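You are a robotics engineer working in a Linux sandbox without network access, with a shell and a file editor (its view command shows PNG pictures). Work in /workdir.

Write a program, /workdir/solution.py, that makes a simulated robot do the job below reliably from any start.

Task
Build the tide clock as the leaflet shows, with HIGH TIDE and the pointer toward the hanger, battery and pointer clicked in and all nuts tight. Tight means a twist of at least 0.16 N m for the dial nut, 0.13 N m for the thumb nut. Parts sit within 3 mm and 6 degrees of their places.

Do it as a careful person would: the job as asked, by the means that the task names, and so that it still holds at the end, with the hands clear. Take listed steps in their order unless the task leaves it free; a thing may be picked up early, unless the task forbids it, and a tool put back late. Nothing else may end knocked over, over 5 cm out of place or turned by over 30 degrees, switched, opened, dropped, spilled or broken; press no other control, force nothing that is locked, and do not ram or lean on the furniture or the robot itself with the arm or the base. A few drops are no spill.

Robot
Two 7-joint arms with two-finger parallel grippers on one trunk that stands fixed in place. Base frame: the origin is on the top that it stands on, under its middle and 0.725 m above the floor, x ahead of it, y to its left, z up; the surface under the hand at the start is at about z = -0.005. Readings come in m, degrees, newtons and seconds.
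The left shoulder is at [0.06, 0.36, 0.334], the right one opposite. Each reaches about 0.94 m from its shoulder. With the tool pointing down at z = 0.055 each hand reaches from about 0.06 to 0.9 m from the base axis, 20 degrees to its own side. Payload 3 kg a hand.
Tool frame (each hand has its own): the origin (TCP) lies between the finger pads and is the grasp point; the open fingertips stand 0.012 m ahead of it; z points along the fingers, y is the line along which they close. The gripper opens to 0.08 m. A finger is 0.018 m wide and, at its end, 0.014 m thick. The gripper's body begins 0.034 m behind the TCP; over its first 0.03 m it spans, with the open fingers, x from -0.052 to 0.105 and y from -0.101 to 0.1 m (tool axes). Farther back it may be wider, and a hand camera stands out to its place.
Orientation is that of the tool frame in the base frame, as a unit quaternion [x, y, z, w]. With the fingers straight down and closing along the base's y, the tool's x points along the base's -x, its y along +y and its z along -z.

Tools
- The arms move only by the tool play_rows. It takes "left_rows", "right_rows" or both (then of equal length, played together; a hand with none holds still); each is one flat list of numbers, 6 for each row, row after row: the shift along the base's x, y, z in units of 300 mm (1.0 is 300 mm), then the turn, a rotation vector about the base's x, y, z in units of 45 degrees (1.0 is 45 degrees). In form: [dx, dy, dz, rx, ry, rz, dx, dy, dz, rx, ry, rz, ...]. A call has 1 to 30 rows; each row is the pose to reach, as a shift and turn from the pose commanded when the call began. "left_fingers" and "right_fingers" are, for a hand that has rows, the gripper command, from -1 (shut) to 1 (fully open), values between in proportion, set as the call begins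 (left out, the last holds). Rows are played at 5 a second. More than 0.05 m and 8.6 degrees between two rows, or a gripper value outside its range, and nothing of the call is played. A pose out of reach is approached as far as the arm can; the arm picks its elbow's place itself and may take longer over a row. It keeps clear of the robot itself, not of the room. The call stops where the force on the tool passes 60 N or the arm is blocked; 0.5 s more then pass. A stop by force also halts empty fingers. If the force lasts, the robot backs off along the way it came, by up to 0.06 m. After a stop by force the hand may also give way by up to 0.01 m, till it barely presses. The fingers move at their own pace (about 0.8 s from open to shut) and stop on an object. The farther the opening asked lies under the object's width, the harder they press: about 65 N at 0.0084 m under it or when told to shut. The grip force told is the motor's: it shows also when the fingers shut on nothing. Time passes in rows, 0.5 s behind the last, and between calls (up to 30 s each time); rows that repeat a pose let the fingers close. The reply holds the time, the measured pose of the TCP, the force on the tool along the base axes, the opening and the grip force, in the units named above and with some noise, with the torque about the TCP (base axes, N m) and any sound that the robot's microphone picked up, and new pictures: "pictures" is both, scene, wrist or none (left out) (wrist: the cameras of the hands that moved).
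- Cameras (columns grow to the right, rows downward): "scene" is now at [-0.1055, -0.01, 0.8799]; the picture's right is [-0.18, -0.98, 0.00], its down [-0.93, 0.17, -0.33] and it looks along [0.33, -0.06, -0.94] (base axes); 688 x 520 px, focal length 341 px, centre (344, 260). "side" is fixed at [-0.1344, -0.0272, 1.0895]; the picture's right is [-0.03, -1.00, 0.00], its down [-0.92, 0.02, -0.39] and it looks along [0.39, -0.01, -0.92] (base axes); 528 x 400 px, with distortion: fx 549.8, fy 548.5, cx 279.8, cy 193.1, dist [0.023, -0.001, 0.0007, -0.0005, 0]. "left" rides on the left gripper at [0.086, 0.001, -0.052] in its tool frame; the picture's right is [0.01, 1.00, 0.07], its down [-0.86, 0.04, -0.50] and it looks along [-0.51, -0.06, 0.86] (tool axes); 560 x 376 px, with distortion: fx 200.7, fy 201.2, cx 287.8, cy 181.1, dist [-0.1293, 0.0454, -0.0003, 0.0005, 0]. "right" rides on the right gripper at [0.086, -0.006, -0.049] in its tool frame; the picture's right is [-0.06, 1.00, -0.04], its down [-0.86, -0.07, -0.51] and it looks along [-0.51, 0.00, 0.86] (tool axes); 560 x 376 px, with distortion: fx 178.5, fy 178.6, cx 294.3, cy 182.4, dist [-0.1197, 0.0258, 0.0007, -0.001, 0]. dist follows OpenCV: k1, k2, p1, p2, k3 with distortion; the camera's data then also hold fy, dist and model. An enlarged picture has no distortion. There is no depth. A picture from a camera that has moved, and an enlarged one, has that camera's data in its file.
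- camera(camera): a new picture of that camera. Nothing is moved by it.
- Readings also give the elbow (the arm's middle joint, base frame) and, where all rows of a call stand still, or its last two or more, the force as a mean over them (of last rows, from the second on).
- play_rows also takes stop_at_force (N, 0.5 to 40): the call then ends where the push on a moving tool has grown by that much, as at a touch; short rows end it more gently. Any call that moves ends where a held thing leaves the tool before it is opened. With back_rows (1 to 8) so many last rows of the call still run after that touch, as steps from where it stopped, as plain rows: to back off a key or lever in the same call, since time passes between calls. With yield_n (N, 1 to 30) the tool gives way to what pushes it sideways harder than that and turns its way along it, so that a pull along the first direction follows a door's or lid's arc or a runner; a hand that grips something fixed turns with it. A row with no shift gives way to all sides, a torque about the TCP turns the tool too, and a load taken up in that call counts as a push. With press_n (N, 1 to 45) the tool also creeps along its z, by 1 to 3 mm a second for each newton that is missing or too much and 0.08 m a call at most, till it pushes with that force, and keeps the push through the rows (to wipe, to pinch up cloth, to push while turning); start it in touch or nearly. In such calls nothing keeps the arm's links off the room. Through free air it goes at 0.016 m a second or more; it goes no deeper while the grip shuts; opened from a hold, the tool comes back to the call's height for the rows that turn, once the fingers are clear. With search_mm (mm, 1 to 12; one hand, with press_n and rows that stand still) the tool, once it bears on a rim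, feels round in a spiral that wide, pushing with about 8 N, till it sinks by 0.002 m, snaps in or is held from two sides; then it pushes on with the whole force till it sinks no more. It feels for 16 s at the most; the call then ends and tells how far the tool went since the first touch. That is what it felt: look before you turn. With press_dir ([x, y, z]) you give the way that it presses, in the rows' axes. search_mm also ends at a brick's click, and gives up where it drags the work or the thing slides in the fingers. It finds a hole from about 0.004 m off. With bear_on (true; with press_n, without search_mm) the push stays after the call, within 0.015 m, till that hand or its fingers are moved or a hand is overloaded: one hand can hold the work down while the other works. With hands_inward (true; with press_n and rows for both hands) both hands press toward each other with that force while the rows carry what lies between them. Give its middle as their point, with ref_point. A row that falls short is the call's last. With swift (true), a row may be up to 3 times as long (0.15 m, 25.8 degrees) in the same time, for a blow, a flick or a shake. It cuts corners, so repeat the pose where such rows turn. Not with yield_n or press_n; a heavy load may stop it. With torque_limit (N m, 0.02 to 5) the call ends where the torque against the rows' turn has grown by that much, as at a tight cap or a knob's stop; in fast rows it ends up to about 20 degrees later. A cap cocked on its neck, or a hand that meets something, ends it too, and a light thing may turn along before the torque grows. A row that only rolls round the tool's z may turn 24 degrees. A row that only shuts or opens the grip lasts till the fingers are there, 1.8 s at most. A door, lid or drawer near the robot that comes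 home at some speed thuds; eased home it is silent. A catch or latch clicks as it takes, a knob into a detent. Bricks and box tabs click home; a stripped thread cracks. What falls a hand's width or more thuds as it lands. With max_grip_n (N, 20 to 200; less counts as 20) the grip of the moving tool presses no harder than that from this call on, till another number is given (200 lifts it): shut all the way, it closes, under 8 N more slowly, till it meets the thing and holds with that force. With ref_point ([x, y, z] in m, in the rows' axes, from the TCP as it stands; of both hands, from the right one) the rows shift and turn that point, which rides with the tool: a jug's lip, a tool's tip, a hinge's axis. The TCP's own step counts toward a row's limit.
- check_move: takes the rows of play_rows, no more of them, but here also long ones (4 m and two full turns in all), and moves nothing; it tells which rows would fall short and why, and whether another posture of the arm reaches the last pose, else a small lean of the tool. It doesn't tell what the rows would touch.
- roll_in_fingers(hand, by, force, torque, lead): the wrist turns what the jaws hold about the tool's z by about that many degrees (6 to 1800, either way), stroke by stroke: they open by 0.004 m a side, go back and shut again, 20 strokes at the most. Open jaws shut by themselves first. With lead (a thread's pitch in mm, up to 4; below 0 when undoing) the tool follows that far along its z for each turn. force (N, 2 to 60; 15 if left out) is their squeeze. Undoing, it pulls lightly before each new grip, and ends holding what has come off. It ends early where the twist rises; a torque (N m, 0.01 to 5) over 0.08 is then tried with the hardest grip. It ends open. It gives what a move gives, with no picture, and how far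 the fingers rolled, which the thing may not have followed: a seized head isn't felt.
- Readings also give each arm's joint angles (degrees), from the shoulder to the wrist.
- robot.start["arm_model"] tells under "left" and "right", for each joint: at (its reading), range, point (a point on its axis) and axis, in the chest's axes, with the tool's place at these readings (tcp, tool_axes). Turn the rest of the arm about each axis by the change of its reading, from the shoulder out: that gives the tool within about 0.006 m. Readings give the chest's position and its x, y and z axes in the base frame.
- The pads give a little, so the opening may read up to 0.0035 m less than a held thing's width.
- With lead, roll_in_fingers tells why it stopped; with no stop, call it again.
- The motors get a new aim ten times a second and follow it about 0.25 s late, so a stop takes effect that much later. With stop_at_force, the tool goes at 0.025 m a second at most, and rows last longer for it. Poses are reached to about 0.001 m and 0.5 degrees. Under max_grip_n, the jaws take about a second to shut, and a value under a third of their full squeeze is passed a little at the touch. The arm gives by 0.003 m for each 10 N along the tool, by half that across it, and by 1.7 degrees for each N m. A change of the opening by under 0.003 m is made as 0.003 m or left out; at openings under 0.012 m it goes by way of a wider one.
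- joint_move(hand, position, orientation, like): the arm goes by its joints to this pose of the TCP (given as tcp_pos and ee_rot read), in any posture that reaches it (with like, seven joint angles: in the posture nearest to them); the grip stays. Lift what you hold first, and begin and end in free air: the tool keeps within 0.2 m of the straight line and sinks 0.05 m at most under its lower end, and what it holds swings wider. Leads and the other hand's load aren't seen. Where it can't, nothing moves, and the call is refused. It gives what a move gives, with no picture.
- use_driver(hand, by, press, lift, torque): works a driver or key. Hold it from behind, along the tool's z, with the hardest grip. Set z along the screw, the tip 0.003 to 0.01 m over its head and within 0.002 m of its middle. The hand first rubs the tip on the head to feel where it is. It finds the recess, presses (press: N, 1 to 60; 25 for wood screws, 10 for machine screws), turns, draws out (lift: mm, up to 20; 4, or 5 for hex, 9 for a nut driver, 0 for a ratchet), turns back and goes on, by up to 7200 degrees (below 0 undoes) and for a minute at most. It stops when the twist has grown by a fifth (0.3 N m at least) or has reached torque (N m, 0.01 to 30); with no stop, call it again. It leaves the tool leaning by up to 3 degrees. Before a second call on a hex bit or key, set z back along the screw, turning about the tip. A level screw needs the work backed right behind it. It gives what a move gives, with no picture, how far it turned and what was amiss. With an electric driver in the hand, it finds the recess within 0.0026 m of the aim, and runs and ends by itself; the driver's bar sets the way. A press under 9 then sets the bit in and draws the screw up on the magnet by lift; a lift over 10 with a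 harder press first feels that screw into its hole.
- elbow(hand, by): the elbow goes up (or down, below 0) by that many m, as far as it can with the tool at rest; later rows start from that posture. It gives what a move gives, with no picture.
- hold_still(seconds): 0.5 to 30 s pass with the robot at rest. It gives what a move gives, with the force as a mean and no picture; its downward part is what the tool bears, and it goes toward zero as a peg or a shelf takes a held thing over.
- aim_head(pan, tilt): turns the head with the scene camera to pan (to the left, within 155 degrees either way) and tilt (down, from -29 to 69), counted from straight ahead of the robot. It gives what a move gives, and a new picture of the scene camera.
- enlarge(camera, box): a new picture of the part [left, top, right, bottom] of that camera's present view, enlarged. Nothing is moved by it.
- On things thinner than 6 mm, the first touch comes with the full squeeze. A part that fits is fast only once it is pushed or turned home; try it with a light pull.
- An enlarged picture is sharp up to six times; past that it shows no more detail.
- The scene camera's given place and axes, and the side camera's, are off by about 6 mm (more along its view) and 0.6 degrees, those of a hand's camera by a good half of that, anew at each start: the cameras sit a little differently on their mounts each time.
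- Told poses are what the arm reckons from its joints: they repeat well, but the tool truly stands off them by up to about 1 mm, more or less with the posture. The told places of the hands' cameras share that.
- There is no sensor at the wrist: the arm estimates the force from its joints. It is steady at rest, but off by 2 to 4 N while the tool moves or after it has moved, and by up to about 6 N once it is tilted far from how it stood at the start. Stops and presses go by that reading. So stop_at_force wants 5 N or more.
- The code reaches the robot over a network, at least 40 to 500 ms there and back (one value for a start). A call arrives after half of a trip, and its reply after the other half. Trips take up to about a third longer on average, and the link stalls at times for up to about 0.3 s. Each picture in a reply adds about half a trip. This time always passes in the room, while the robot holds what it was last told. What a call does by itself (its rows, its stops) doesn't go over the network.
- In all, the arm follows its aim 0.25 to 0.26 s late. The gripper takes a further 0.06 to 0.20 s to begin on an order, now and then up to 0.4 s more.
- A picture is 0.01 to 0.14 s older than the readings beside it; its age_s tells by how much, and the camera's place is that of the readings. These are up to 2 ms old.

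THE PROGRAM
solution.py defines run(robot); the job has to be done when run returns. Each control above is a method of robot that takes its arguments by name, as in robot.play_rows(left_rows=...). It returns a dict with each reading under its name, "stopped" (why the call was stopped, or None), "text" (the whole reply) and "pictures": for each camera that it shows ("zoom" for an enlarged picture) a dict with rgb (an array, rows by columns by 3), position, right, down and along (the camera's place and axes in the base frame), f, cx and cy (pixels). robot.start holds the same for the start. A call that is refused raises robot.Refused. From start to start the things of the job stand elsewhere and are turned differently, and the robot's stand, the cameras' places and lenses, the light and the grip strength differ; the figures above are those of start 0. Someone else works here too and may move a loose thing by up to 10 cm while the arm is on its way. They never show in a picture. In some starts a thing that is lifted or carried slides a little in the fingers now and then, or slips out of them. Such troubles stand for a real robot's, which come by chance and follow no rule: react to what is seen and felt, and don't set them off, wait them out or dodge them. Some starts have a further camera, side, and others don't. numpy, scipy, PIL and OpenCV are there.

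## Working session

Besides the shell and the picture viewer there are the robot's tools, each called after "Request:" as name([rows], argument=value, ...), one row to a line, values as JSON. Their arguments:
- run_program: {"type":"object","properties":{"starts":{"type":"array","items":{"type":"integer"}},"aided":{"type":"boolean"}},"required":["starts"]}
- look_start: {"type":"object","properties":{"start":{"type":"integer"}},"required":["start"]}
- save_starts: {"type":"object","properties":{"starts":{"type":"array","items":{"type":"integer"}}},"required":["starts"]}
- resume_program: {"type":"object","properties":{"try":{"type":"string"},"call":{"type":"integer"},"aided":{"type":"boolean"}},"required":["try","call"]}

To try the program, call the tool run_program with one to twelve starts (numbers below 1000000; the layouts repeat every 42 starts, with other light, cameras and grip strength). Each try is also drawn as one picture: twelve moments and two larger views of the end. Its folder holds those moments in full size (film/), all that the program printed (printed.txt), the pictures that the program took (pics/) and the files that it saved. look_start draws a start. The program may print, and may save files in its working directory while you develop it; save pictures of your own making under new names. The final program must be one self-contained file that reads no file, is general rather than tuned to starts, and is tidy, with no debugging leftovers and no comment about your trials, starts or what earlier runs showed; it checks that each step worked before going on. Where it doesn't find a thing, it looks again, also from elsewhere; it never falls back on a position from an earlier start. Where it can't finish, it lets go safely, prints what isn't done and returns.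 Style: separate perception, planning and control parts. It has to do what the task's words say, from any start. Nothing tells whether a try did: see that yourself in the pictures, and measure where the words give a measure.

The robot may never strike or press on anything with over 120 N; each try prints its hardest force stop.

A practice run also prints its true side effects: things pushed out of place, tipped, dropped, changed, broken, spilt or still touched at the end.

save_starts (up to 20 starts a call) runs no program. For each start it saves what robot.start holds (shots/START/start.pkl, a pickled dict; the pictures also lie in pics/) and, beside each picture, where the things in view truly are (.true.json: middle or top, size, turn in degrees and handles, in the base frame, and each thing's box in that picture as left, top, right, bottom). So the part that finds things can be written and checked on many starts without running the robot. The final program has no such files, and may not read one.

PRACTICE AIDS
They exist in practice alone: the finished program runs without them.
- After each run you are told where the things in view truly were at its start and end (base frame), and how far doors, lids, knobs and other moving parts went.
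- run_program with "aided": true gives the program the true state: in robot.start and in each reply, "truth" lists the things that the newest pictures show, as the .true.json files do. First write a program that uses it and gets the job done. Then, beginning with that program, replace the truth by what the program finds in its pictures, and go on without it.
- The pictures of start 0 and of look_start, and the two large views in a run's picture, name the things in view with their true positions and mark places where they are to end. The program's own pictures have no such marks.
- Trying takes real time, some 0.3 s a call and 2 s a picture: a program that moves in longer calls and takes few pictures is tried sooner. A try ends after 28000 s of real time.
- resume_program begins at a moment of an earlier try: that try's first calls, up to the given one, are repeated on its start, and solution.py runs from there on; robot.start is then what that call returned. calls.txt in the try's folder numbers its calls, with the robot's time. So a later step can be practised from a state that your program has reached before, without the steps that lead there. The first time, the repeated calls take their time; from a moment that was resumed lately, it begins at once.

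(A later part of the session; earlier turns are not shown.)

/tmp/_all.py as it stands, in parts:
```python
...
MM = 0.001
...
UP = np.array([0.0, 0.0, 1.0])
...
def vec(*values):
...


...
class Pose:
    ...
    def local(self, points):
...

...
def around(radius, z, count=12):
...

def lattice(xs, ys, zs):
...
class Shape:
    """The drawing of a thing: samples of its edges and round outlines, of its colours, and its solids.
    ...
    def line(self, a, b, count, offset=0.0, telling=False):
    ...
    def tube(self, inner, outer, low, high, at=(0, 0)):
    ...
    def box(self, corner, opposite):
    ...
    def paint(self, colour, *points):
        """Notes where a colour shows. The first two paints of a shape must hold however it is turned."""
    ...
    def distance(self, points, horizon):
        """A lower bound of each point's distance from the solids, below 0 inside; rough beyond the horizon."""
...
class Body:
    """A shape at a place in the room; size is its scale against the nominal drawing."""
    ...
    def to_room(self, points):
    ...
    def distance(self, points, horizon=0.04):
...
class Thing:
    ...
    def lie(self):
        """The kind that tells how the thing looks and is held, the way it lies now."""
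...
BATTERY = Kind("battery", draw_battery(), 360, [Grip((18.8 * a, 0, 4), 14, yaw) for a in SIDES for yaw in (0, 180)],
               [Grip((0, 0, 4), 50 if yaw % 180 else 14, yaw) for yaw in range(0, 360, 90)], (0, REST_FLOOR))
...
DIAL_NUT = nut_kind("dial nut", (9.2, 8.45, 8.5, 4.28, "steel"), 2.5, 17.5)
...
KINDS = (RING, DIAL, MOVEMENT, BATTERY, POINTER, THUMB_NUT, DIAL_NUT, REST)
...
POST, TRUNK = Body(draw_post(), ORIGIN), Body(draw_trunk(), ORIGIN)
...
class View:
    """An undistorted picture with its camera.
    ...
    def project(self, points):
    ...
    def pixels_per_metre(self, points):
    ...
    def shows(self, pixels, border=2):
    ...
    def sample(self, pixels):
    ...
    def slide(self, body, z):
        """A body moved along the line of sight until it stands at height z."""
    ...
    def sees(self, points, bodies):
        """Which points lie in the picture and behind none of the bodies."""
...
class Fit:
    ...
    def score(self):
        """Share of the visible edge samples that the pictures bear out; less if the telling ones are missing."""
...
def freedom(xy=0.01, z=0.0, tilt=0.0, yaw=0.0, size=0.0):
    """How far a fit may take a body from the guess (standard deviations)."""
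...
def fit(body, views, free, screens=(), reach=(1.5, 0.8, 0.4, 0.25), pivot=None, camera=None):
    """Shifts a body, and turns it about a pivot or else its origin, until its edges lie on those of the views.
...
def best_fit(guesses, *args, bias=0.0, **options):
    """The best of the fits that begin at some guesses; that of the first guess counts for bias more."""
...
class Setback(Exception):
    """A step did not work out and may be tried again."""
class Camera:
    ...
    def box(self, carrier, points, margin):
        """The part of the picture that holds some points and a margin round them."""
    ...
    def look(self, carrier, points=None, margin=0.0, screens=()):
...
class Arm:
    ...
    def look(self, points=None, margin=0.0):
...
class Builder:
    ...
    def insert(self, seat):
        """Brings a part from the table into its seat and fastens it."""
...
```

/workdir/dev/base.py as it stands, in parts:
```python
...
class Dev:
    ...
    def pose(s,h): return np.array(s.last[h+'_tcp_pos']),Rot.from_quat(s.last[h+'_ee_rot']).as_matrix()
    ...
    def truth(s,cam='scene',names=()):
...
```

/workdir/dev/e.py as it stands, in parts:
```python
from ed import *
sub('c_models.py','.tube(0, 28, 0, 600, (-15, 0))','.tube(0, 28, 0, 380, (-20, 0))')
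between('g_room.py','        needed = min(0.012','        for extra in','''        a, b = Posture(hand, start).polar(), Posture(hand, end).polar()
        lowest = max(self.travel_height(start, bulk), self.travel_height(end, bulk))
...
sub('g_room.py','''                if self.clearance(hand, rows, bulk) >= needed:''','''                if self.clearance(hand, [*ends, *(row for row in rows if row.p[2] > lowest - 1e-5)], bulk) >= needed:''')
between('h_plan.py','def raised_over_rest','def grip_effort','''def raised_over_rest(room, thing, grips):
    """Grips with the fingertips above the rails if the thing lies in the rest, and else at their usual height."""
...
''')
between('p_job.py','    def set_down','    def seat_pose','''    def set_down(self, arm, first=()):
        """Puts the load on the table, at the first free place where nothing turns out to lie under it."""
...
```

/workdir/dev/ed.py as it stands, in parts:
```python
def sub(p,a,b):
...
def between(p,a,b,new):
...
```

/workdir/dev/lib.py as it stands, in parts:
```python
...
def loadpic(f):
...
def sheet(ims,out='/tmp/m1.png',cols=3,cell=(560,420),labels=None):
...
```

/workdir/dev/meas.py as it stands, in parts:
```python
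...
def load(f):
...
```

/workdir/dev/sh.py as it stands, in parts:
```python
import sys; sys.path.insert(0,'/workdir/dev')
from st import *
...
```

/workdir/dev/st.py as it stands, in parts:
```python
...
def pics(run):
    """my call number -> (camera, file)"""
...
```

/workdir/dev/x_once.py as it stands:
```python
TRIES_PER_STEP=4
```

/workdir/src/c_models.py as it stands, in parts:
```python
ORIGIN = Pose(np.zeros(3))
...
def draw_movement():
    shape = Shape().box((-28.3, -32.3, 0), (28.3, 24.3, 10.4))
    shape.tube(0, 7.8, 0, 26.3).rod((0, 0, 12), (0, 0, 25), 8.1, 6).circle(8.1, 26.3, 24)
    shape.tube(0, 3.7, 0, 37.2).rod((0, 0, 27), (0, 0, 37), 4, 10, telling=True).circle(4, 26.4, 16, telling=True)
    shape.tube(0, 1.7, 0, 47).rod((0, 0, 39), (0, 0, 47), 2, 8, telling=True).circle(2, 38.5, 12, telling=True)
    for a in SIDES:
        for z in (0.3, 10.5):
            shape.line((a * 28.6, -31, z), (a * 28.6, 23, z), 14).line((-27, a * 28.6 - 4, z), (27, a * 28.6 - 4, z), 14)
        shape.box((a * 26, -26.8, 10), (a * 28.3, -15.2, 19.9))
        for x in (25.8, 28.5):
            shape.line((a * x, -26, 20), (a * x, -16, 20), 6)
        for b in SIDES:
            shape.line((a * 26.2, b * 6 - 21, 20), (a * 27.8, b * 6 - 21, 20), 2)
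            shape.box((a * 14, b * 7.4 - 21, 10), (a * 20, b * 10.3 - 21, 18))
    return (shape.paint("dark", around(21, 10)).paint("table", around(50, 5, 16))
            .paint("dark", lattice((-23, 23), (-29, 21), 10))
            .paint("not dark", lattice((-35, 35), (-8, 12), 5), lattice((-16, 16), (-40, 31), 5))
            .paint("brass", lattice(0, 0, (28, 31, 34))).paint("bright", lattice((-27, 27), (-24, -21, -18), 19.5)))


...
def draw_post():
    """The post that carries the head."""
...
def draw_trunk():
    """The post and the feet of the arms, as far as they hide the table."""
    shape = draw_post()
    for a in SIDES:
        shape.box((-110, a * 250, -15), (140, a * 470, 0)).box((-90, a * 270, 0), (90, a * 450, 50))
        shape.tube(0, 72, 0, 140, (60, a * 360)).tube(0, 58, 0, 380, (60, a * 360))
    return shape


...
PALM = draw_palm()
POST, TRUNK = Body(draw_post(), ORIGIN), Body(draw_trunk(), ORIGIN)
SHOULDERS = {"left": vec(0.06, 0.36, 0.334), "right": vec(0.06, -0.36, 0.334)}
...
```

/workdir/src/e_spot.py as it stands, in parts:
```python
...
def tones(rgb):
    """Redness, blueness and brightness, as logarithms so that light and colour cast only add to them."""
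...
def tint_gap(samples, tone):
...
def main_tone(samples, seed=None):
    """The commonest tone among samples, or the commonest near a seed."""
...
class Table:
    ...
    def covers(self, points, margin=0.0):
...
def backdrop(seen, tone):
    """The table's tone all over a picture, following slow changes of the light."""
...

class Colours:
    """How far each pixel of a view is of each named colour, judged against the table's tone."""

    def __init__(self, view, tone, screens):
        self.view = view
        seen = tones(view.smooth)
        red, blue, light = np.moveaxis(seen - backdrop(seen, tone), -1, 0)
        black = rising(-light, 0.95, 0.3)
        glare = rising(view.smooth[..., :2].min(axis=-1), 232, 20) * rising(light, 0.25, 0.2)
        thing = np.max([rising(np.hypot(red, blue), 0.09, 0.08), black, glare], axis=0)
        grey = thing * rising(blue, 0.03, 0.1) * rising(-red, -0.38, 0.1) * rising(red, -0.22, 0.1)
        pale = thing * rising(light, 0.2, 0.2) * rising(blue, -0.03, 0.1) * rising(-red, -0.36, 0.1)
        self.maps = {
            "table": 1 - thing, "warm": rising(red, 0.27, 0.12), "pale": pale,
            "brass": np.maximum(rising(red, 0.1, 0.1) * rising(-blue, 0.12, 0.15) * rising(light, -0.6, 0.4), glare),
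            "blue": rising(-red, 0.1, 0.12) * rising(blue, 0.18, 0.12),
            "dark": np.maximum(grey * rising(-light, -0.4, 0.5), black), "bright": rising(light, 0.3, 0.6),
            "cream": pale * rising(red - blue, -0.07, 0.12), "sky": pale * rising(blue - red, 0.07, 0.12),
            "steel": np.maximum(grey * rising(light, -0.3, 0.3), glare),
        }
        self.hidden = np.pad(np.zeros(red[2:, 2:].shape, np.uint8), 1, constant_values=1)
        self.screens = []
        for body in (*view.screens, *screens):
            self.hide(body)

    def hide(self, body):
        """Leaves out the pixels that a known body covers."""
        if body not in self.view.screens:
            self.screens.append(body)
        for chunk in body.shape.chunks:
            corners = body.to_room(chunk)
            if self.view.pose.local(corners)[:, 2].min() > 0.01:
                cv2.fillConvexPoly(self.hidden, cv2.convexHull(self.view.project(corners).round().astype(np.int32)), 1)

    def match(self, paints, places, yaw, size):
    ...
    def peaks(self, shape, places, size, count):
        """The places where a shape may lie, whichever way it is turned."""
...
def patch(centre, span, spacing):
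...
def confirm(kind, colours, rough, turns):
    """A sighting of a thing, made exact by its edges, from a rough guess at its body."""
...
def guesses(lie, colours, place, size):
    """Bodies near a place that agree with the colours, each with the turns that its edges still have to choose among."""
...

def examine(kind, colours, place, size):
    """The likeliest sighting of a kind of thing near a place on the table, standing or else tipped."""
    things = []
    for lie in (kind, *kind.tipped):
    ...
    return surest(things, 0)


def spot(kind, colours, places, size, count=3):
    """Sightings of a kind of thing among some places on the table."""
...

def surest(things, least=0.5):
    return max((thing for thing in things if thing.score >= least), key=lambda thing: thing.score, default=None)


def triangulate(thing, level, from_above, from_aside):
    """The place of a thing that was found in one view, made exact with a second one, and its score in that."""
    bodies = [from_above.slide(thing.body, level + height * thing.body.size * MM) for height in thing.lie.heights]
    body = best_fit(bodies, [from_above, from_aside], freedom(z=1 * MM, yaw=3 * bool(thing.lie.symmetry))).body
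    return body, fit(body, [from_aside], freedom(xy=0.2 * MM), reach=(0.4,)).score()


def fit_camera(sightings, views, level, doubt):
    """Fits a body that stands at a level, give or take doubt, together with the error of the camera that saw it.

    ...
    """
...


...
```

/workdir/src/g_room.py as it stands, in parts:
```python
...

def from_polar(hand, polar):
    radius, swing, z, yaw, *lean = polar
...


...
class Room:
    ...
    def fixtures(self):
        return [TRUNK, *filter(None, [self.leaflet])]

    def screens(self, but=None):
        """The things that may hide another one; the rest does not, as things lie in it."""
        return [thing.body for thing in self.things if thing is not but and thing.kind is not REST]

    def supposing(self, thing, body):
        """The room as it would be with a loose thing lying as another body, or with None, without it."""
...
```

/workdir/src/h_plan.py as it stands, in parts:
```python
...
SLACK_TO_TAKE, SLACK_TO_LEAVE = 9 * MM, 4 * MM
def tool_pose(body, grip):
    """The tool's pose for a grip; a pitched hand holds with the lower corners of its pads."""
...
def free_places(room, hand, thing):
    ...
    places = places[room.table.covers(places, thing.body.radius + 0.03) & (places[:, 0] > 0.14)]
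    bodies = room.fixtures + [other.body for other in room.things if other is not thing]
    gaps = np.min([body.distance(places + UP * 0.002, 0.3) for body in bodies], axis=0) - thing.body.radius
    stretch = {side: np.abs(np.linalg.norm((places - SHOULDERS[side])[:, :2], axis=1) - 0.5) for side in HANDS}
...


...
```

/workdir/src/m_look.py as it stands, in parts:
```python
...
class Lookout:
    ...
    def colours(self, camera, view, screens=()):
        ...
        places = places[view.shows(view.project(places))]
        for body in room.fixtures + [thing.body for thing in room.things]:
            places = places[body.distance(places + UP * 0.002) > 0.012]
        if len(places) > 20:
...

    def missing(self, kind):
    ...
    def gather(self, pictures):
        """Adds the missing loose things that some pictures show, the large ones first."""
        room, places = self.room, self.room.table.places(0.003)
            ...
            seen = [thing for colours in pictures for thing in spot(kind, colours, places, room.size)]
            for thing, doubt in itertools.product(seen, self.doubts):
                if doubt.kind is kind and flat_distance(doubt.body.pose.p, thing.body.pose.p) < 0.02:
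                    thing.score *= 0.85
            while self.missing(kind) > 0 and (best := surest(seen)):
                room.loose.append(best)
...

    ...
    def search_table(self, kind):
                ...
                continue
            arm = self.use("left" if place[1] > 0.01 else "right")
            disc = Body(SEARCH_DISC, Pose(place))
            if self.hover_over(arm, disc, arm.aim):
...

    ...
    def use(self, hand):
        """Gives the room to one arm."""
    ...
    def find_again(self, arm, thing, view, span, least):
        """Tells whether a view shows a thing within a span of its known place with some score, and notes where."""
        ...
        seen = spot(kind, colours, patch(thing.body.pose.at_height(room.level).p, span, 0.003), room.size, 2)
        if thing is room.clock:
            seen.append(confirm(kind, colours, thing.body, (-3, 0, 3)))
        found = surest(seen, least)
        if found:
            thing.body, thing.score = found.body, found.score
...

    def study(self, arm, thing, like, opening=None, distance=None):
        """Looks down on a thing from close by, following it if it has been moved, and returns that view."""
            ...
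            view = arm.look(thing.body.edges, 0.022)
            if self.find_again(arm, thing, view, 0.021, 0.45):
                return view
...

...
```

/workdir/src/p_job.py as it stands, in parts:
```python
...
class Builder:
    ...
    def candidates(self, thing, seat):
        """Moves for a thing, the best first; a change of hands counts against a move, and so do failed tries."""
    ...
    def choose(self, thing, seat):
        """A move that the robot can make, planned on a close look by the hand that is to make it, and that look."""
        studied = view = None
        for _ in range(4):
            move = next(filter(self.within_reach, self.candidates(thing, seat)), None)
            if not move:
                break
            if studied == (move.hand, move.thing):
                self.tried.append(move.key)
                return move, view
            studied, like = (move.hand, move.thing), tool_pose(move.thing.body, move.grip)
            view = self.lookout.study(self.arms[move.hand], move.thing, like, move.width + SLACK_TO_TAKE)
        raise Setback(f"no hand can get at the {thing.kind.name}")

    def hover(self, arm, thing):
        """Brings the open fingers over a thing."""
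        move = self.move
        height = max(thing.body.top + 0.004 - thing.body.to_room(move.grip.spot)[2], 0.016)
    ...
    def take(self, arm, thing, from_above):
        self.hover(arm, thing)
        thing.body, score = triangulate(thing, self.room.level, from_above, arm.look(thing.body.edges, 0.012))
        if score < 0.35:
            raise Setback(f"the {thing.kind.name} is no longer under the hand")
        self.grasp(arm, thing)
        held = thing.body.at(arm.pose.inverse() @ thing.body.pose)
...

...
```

View /tmp/m1.png

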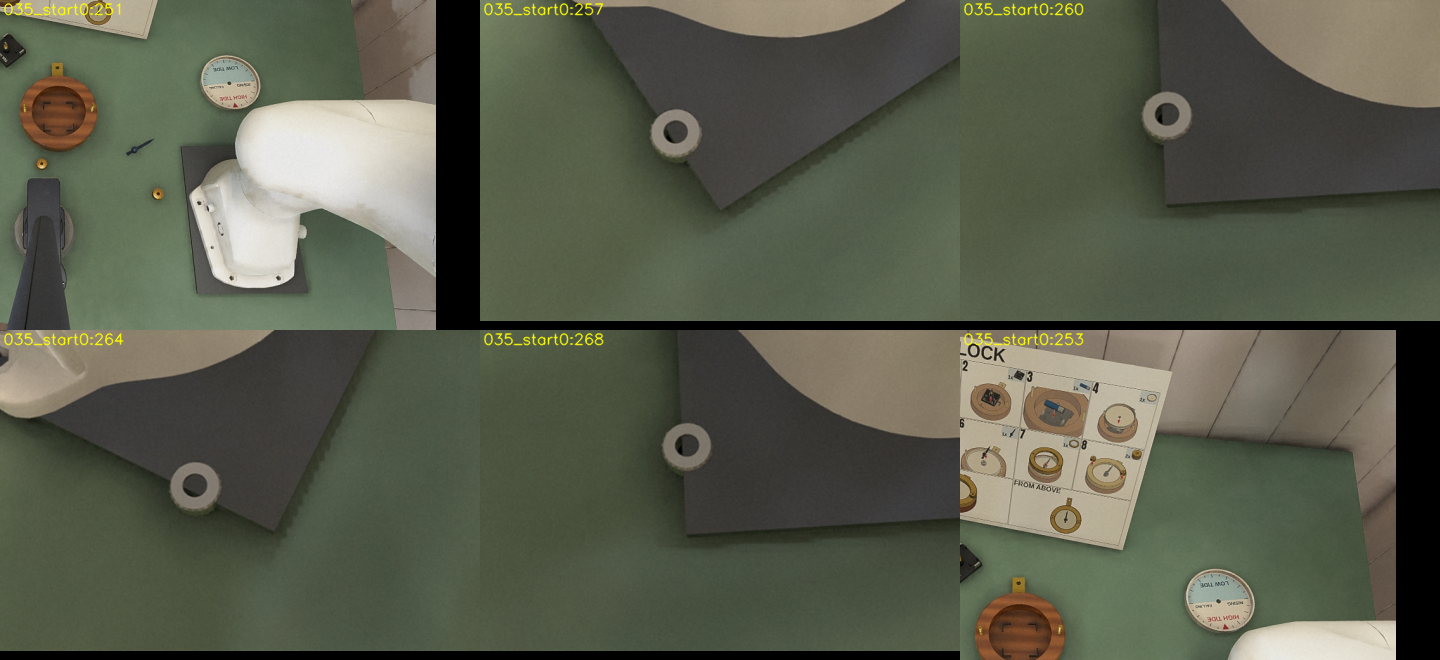

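```bash
cd /workdir; cat > /tmp/e1.py <<'EOF'
import sys; sys.path.insert(0,'/workdir/dev')
from ed import *
sub('c_models.py','''.paint("brass", lattice(0, 0, (28, 31, 34)))''','''.paint("brass", around(3, 31, 8))''')
sub('c_models.py','''        shape.box((-110, a * 250, -15), (140, a * 470, 0)).box((-90, a * 270, 0), (90, a * 450, 50))
        shape.tube(0, 72, 0, 140, (60, a * 360)).tube(0, 58, 0, 380, (60, a * 360))
    return shape
''','''        shape.box((-110, a * 262, 0), (60, a * 458, 50))
        shape.tube(0, 72, 0, 140, (60, a * 360)).tube(0, 58, 0, 380, (60, a * 360))
    return shape


def draw_plates():
    """The thin plates on which the arms stand."""
    return Shape().box((-106, 254, -15), (132, 466, 0)).box((-106, -254, -15), (132, -466, 0))
''')
sub('c_models.py','''POST, TRUNK = Body(draw_post(), ORIGIN), Body(draw_trunk(), ORIGIN)''','''POST, TRUNK, PLATES = (Body(draw(), ORIGIN) for draw in (draw_post, draw_trunk, draw_plates))''')
sub('e_spot.py','''        red, blue, light = np.moveaxis(seen - backdrop(seen, tone), -1, 0)
''','''        red, blue, light = np.moveaxis(seen - backdrop(seen, tone), -1, 0) * ~bare_plates(view, seen)
''')
sub('e_spot.py','''class Colours:''','''def silhouette(view, body):
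    """The pixels that a body covers."""
    mask = np.zeros(view.rgb.shape[:2], np.uint8)
    for chunk in body.shape.chunks:
        corners = body.to_room(chunk)
        if view.pose.local(corners)[:, 2].min() > 0.01:
            cv2.fillConvexPoly(mask, cv2.convexHull(view.project(corners).round().astype(np.int32)), 1)
    return mask


def bare_plates(view, seen):
    """The pixels that show the plates under the arms, which count as table."""
    places = lattice(np.arange(0, 0.128, 0.004), np.arange(-0.5, 0.5, 0.004), 0)
    places = places[(PLATES.distance(places - UP * 0.007) < -0.004) & view.sees(places, [TRUNK])]
    if len(places) < 20:
        return np.zeros(seen.shape[:2], bool)
    samples = tones(view.sample(view.project(places)))
    tone = np.median(samples[samples[:, 2] <= np.median(samples[:, 2])], axis=0)
    spread = int(0.024 * view.pixels_per_metre(places).mean())
    near = cv2.dilate(silhouette(view, PLATES), np.ones((spread, spread), np.uint8)) > 0
    return near & (tint_gap(seen, tone) < 0.12) & (seen[..., 2] < tone[2] + 0.35)


class Colours:''')
sub('e_spot.py','''        for chunk in body.shape.chunks:
            corners = body.to_room(chunk)
            if self.view.pose.local(corners)[:, 2].min() > 0.01:
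                cv2.fillConvexPoly(self.hidden, cv2.convexHull(self.view.project(corners).round().astype(np.int32)), 1)
''','''        self.hidden |= silhouette(self.view, body)
''')
EOF
python /tmp/e1.py; python - <<'EOF'
import pickle,glob
for r in ('035_start39','035_start0','035_start32'):
    T=pickle.load(open(f'/workdir/runs/{r}/truth.pkl','rb'))
    seen={}
    for n in sorted(T):
        for t in T[n]:
            if t['name'] in('clock battery','dial nut'): seen.setdefault((t['name'],tuple(t['centre']),t['yaw'],t['tilt'],tuple(t['foot_top_z'])),[]).append(n)
    print(r); [print('  ',k,v[:40]) for k,v in seen.items()]
EOF
grep -n 'enlarge' runs/035_start39/log.txt | awk '{printf "%s:%s ",$2,$NF}' | cut -c1-900
```

```text
035_start39
   ('clock battery', (0.132, -0.255, 0.003), 16.0, 11, (-0.005, 0.012)) [1, 2, 3, 4, 5, 6, 7, 8, 9, 10, 11, 12, 13, 14, 15, 16, 17, 18, 19, 20, 21, 22, 23, 24, 25, 26, 27, 28, 29, 30, 31, 32, 33, 34, 35, 36, 37, 38, 39, 40]
   ('dial nut', (0.299, 0.102, 0.001), -71.0, 0, (-0.004, 0.005)) [1, 2, 3, 4, 5, 6, 7, 8, 9, 10, 11, 12, 13, 14, 15, 16, 17, 18, 19, 20, 21, 22, 23, 24, 25, 26, 27, 28, 29, 30, 31, 32, 33, 34, 35, 36, 37, 38, 39, 40]
035_start0
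   ('clock battery', (0.226, 0.281, 0.007), -98.0, 10, (0.0, 0.015)) [1, 2, 3, 4, 5, 6, 7, 8, 9, 10, 11, 12, 13, 14, 15, 16, 17, 18, 19, 20, 21, 22, 23, 24, 25, 26, 27, 28, 29, 30, 31, 32, 33, 34, 35, 36, 37, 38, 39, 40]
   ('dial nut', (0.129, -0.449, -0.001), 39.0, 0, (-0.005, 0.003)) [41, 42, 43, 87, 88, 89, 90, 91, 92, 104, 105, 106, 257, 258, 259, 260, 261, 262, 263, 264, 265, 266, 267, 268, 269, 270, 271, 272, 273]
   ('clock battery', (0.226, 0.283, 0.007), -98.0, 11, (0.0, 0.015)) [228]
   ('clock battery', (0.226, 0.282, 0.075), -98.0, 11, (0.067, 0.082)) [229, 230]
   ('clock battery', (0.264, 0.129, 0.075), -162.0, 11, (0.067, 0.083)) [231]
   ('clock battery', (0.264, 0.129, 0.023), -162.0, 11, (0.016, 0.031)) [232]
   ('clock battery', (0.264, 0.129, 0.001), -162.0, 11, (-0.006, 0.009)) [233, 234, 235, 236, 237, 238, 239, 240, 241, 242, 243, 244, 245, 246, 247, 248, 249, 250, 251, 252, 253, 254, 255, 256, 257, 258, 259, 260, 261, 262, 263, 264, 265, 266, 267, 268, 269, 270, 271, 272]
035_start32
   ('clock battery', (0.216, -0.118, 0.001), 9.0, 11, (-0.007, 0.009)) [1, 2, 3, 4, 5, 6, 7, 8, 9, 10, 11, 12, 13, 14, 15, 16, 17, 18, 19, 20, 21, 22, 23, 24, 25, 26, 27, 28, 29, 30, 31, 32, 33, 34, 35, 36, 37, 38, 39, 40]
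   ('dial nut', (0.152, -0.492, -0.001), -159.0, 0, (-0.006, 0.003)) [46, 47, 48, 49, 50, 51, 52, 53, 54, 55]
10:scene 11:scene 12:scene 13:scene 14:scene 15:scene 16:scene 17:scene 20:right 23:right 26:right 29:right 36:right 41:right 52:right 55:right 59:right 65:left 68:left 71:left 74:left 81:left 85:left 88:left 94:right 97:right 161:right 163:right 168:right 171:right 173:right 180:right 184:right 186:right 190:right 192:right 194:right 208:left 212:left 216:left 221:left 223:left 227:left 236:left 238:left 240:left 248:left 255:scene 255:scene 255:scene 255:scene 255:scene 255:scene 275:right 278:right 283:right 292:left 294:left 303:right 306:right 309:right 311:right 316:right 318:right 320:right 328:right 330:right 333:right 336:right 338:right 341:right 356:left 359:left 364:left 368:left 371:left 376:left 385:left 387:left 389:left 396:left 417:left 424:left 451:left 
```

```bash
cd /workdir; cat > /tmp/e2.py <<'EOF'
import sys; sys.path.insert(0,'/workdir/dev')
from ed import *
between('e_spot.py','def examine(','def surest(','''def spot(kind, colours, places, size, count=3, lies=None):
    """Sightings of a kind of thing among some places on the table, lying in one of some ways, or in any."""
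    places, seen = places[colours.view.shows(colours.view.project(places))], []
    for place in colours.peaks(kind.shape, places, size, count):
        options = [guess for lie in lies or (kind, *kind.tipped) for guess in guesses(lie, colours, place, size)]
        seen.append(surest((confirm(kind, colours, *guess) for guess in options), 0))
    return seen


''')
between('e_spot.py','def triangulate(','def fit_camera(','''def triangulate(thing, level, from_above, from_aside):
    """The body of a thing that was found in one view, made exact with a second one; None if that shows it gone."""
    bodies = [from_above.slide(thing.body, level + height * thing.body.size * MM) for height in thing.lie.heights]
    body = best_fit(bodies, [from_above, from_aside], freedom(z=1 * MM, yaw=3 * bool(thing.lie.symmetry)), [POST]).body
    check = fit(body, [from_aside], freedom(xy=0.2 * MM), [POST], reach=(0.4,))
    return body if check.score() > 0.35 or len(check.trust) < 25 else None


''')
sub('g_room.py','''return [TRUNK, *filter(None, [self.leaflet])]''','''return [TRUNK, *filter(None, [self.leaflet])]

    @property
    def obstacles(self):
        return [PLATES, *self.fixtures, *(thing.body for thing in self.things)]''')
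sub('m_look.py','''        for body in room.fixtures + [thing.body for thing in room.things]:
''','''        for body in room.obstacles:
''')
sub('h_plan.py','''    bodies = room.fixtures + [other.body for other in room.things if other is not thing]
''','''    bodies = room.supposing(thing, None).obstacles
''')
between('m_look.py','''        """Adds the missing loose''','''            for thing, doubt in''','''        """Adds the missing loose things that some pictures show, the large ones first and tipped ones last."""
        room, places = self.room, self.room.table.places(0.003)
        places = places[room.leaflet.distance(places + UP * 0.002) > 0.01]
        rounds = [(kind, [kind], 0.5) for kind in KINDS] + [(kind, kind.tipped, 0.6) for kind in KINDS if kind.tipped]
        for kind, lies, least in rounds:
            if self.missing(kind) <= 0:
                continue
            seen = [thing for colours in pictures for thing in spot(kind, colours, places, room.size, lies=lies)]
''')
sub('m_look.py','(best := surest(seen))','(best := surest(seen, least))')
sub('m_look.py','''        if thing is room.clock:
            seen.append(confirm(kind, colours, thing.body, (-3, 0, 3)))
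        found = surest(seen, least)
''','''        found = surest([*seen, confirm(kind, colours, thing.body, (-3, 0, 3) if thing.lie.symmetry else (0,))], least)
''')
sub('m_look.py','''self.find_again(arm, thing, view, 0.021, 0.45)''','''self.find_again(arm, thing, view, 0.021, 0.45 if thing.kind.symmetry else 0.6)''')
sub('m_look.py','''            arm = self.use("left" if place[1] > 0.01 else "right")
''','''            arm = self.use(nearer_hand(place))
''')
sub('g_room.py','''def from_polar(''','''def nearer_hand(place):
    return "left" if place[1] > 0.01 else "right"


def from_polar(''')
between('p_job.py','''        studied = view = None''','''        raise Setback(f"no hand can get at''','''        studied = view = None
        for _ in range(5):
            move = next(filter(self.within_reach, self.candidates(thing, seat)), None)
            if move and studied == (move.hand, move.thing):
                self.tried.append(move.key)
                return move, view
            if move:
                studied, like = (move.hand, move.thing), tool_pose(move.thing.body, move.grip)
                view = self.lookout.study(self.arms[move.hand], move.thing, like, move.width + SLACK_TO_TAKE)
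            elif not studied:
                studied, arm = (None, thing), self.lookout.use(nearer_hand(thing.body.pose.p))
                self.lookout.study(arm, thing, arm.aim)
            else:
                break
''')
sub('p_job.py','''        thing.body, score = triangulate(thing, self.room.level, from_above, arm.look(thing.body.edges, 0.012))
        if score < 0.35:
            raise Setback(f"the {thing.kind.name} is no longer under the hand")
''','''        body = triangulate(thing, self.room.level, from_above, arm.look(thing.body.edges, 0.012))
        if not body:
            raise Setback(f"the {thing.kind.name} is no longer under the hand")
        thing.body = body
''')
EOF
python /tmp/e2.py; cat > dev/t20.py <<'EOF'
from st import *
import time
def test(run,ns,kind,level,size,p):
    P=pics(run); ims=[]
    for n in ns:
        c,f=P[n]; v=View(loadpic(f),np.zeros(6))
        pl=patch(vec(*p,level),0.3,0.008); pl=pl[v.shows(v.project(pl))&(PLATES.distance(pl)>0.012)&(TRUNK.distance(pl+UP*.007)>0.012)]
        tone=main_tone(tones(v.sample(v.project(pl))))
        t=time.time(); col=Colours(v,tone,[TRUNK]); t=time.time()-t
        S=spot(kind,col,patch(vec(*p,level),0.15,0.003),size)
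        print(run,n,'%.2fs'%t,[(np.round(s.body.pose.p*1e3),round(s.score,2),s.lie is kind) for s in S])
        im=v.rgb.copy(); im[col.hidden>0]//=2; ims+=[im,np.dstack([(col.maps[k]*255).astype(np.uint8) for k in ('steel','table','blue')])]
    return ims
ims=test('035_start0',[257,264],DIAL_NUT,-.005,1,(.129,-.449))
P=pics('035_start0'); ims+=test('035_start0',[n for n in P if n in(41,42,43,87,88,89,90,104)][:2],DIAL_NUT,-.005,1,(.129,-.449))
ims+=test('035_start39',[14,52],BATTERY,-.004,1.025,(.132,-.255))
sheet(ims,cols=4,cell=(380,270))
EOF
cd dev; python t20.py
```

```text
035_start0 257 0.04s [(array([ 129., -450.,   -5.]), np.float64(0.71), True), (array([ 156., -375.,   -5.]), np.float64(0.38), False), (array([ 156., -411.,   -5.]), np.float64(0.38), False)]
035_start0 264 0.03s [(array([ 129., -450.,   -5.]), np.float64(0.67), True), (array([  68., -441.,   -5.]), np.float64(0.37), False), (array([ 154., -389.,   -5.]), np.float64(0.59), False)]
035_start0 41 0.03s [(array([ 130., -449.,   -5.]), np.float64(0.71), True), (array([  69., -446.,   -5.]), np.float64(0.52), False), (array([ 155., -376.,   -5.]), np.float64(0.47), False)]
035_start0 87 0.03s [(array([ 129., -450.,   -5.]), np.float64(0.54), True), (array([  68., -448.,   -5.]), np.float64(0.41), False), (array([  97., -450.,   -5.]), np.float64(0.32), False)]
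035_start39 14 0.06s [(array([ 128., -259.,   -4.]), np.float64(0.84), True), (array([ 114., -263.,   -4.]), np.float64(0.54), True)]
035_start39 52 0.03s []
```

View /tmp/m1.png

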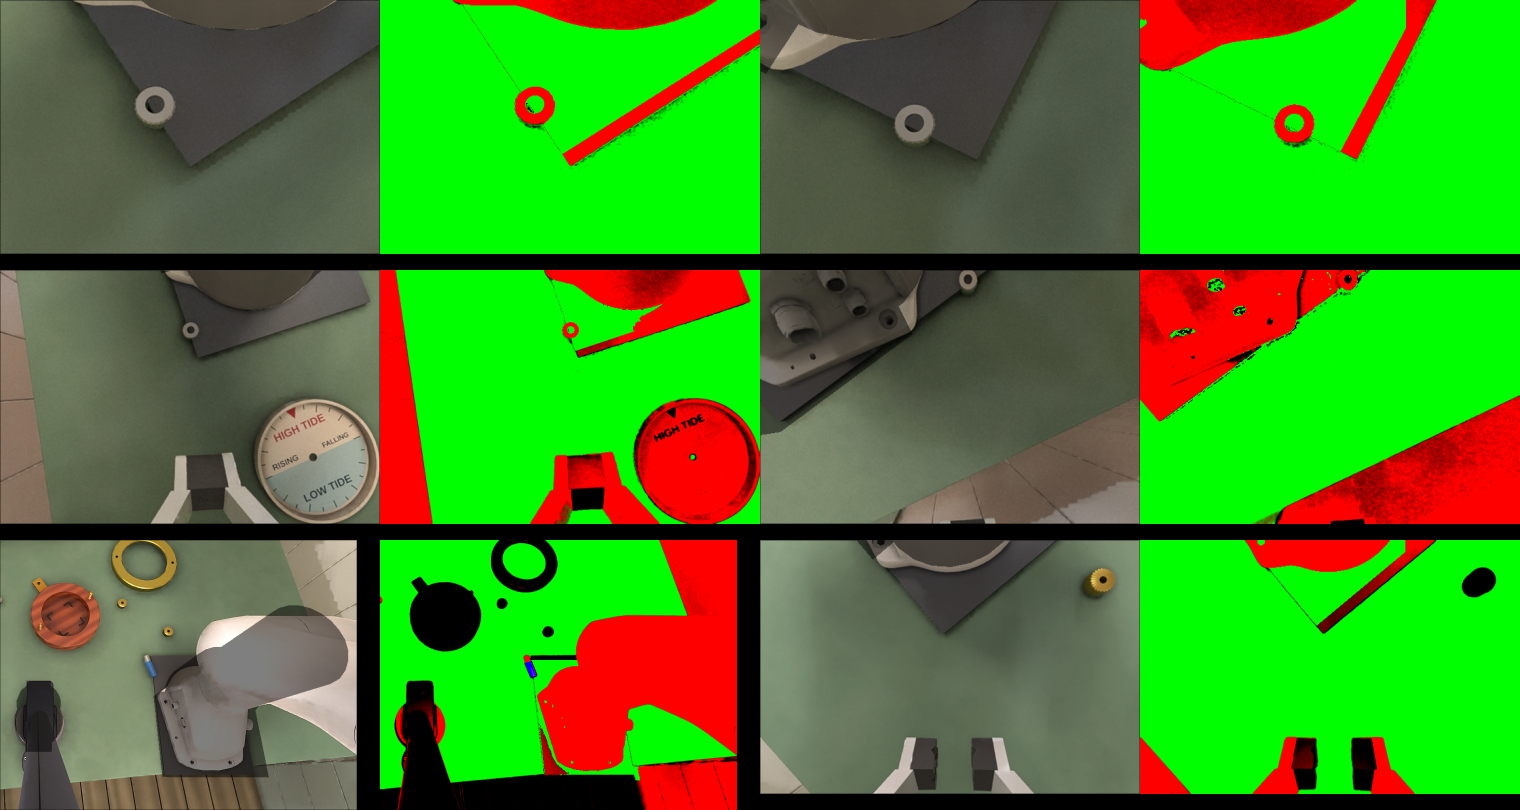

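```bash
cd /workdir/dev; cat > t21.py <<'EOF'
from st import *
ims=[]
for run,n,y0 in (('035_start0',257,-.36),('035_start0',41,-.36),('035_start39',14,-.36),('035_start39',15,.36),('035_start39',52,-.36),('035_start0',87,-.36)):
    c,f=pics(run)[n]; v=View(loadpic(f),np.zeros(6))
    xs,ys=np.arange(.2,-.14,-.001),y0+np.arange(.15,-.15,-.001)
    im=v.sample(v.project(lattice(xs,ys,0).reshape(len(xs),len(ys),3))).astype(np.uint8).copy()
    for x in(160,-100,-60): cv2.line(im,(0,200-x),(300,200-x),(255,255,0),1)
    for y in(-90,90): cv2.line(im,(150+y,0),(150+y,340),(255,255,0),1)
    ims.append(im)
sheet(ims,cols=6,cell=(250,284))
EOF
python t21.py
```

```text
(no output)
```

View /tmp/m1.png

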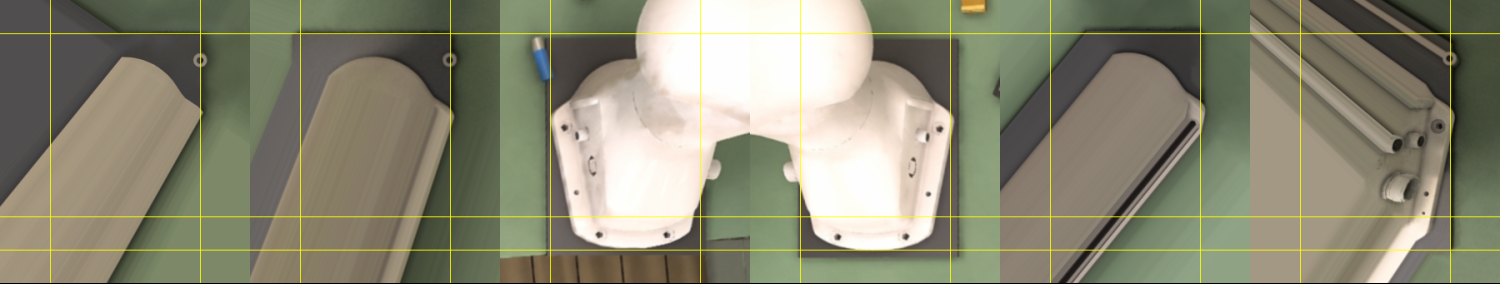

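```bash
cd /workdir; cat > /tmp/e3.py <<'EOF'
import sys; sys.path.insert(0,'/workdir/dev')
from ed import *
sub('c_models.py','Shape().box((-106, 254, -15), (132, 466, 0)).box((-106, -254, -15), (132, -466, 0))','Shape().box((-100, 270, -15), (160, 450, 0)).box((-100, -270, -15), (160, -450, 0))')
sub('c_models.py','shape.box((-110, a * 262, 0), (60, a * 458, 50))','shape.box((-100, a * 270, 0), (80, a * 450, 50))')
sub('e_spot.py','np.arange(0, 0.128, 0.004)','np.arange(0, 0.16, 0.004)')
EOF
python /tmp/e3.py; cd dev; python t20.py; cd ..; python build.py dev/x_once.py dev/x_log.py
```

```text
035_start0 257 0.03s [(array([ 129., -450.,   -5.]), np.float64(0.71), True)]
035_start0 264 0.03s [(array([ 129., -450.,   -5.]), np.float64(0.67), True)]
035_start0 41 0.03s [(array([ 130., -449.,   -5.]), np.float64(0.71), True), (array([ 155., -372.,   -5.]), np.float64(0.53), False), (array([ 254., -500.,   -5.]), np.float64(0.61), False)]
035_start0 87 0.03s [(array([ 129., -450.,   -5.]), np.float64(0.65), True), (array([  54., -453.,   -5.]), np.float64(0.29), False)]
035_start39 14 0.05s [(array([ 128., -259.,   -4.]), np.float64(0.85), True)]
035_start39 52 0.03s []
```

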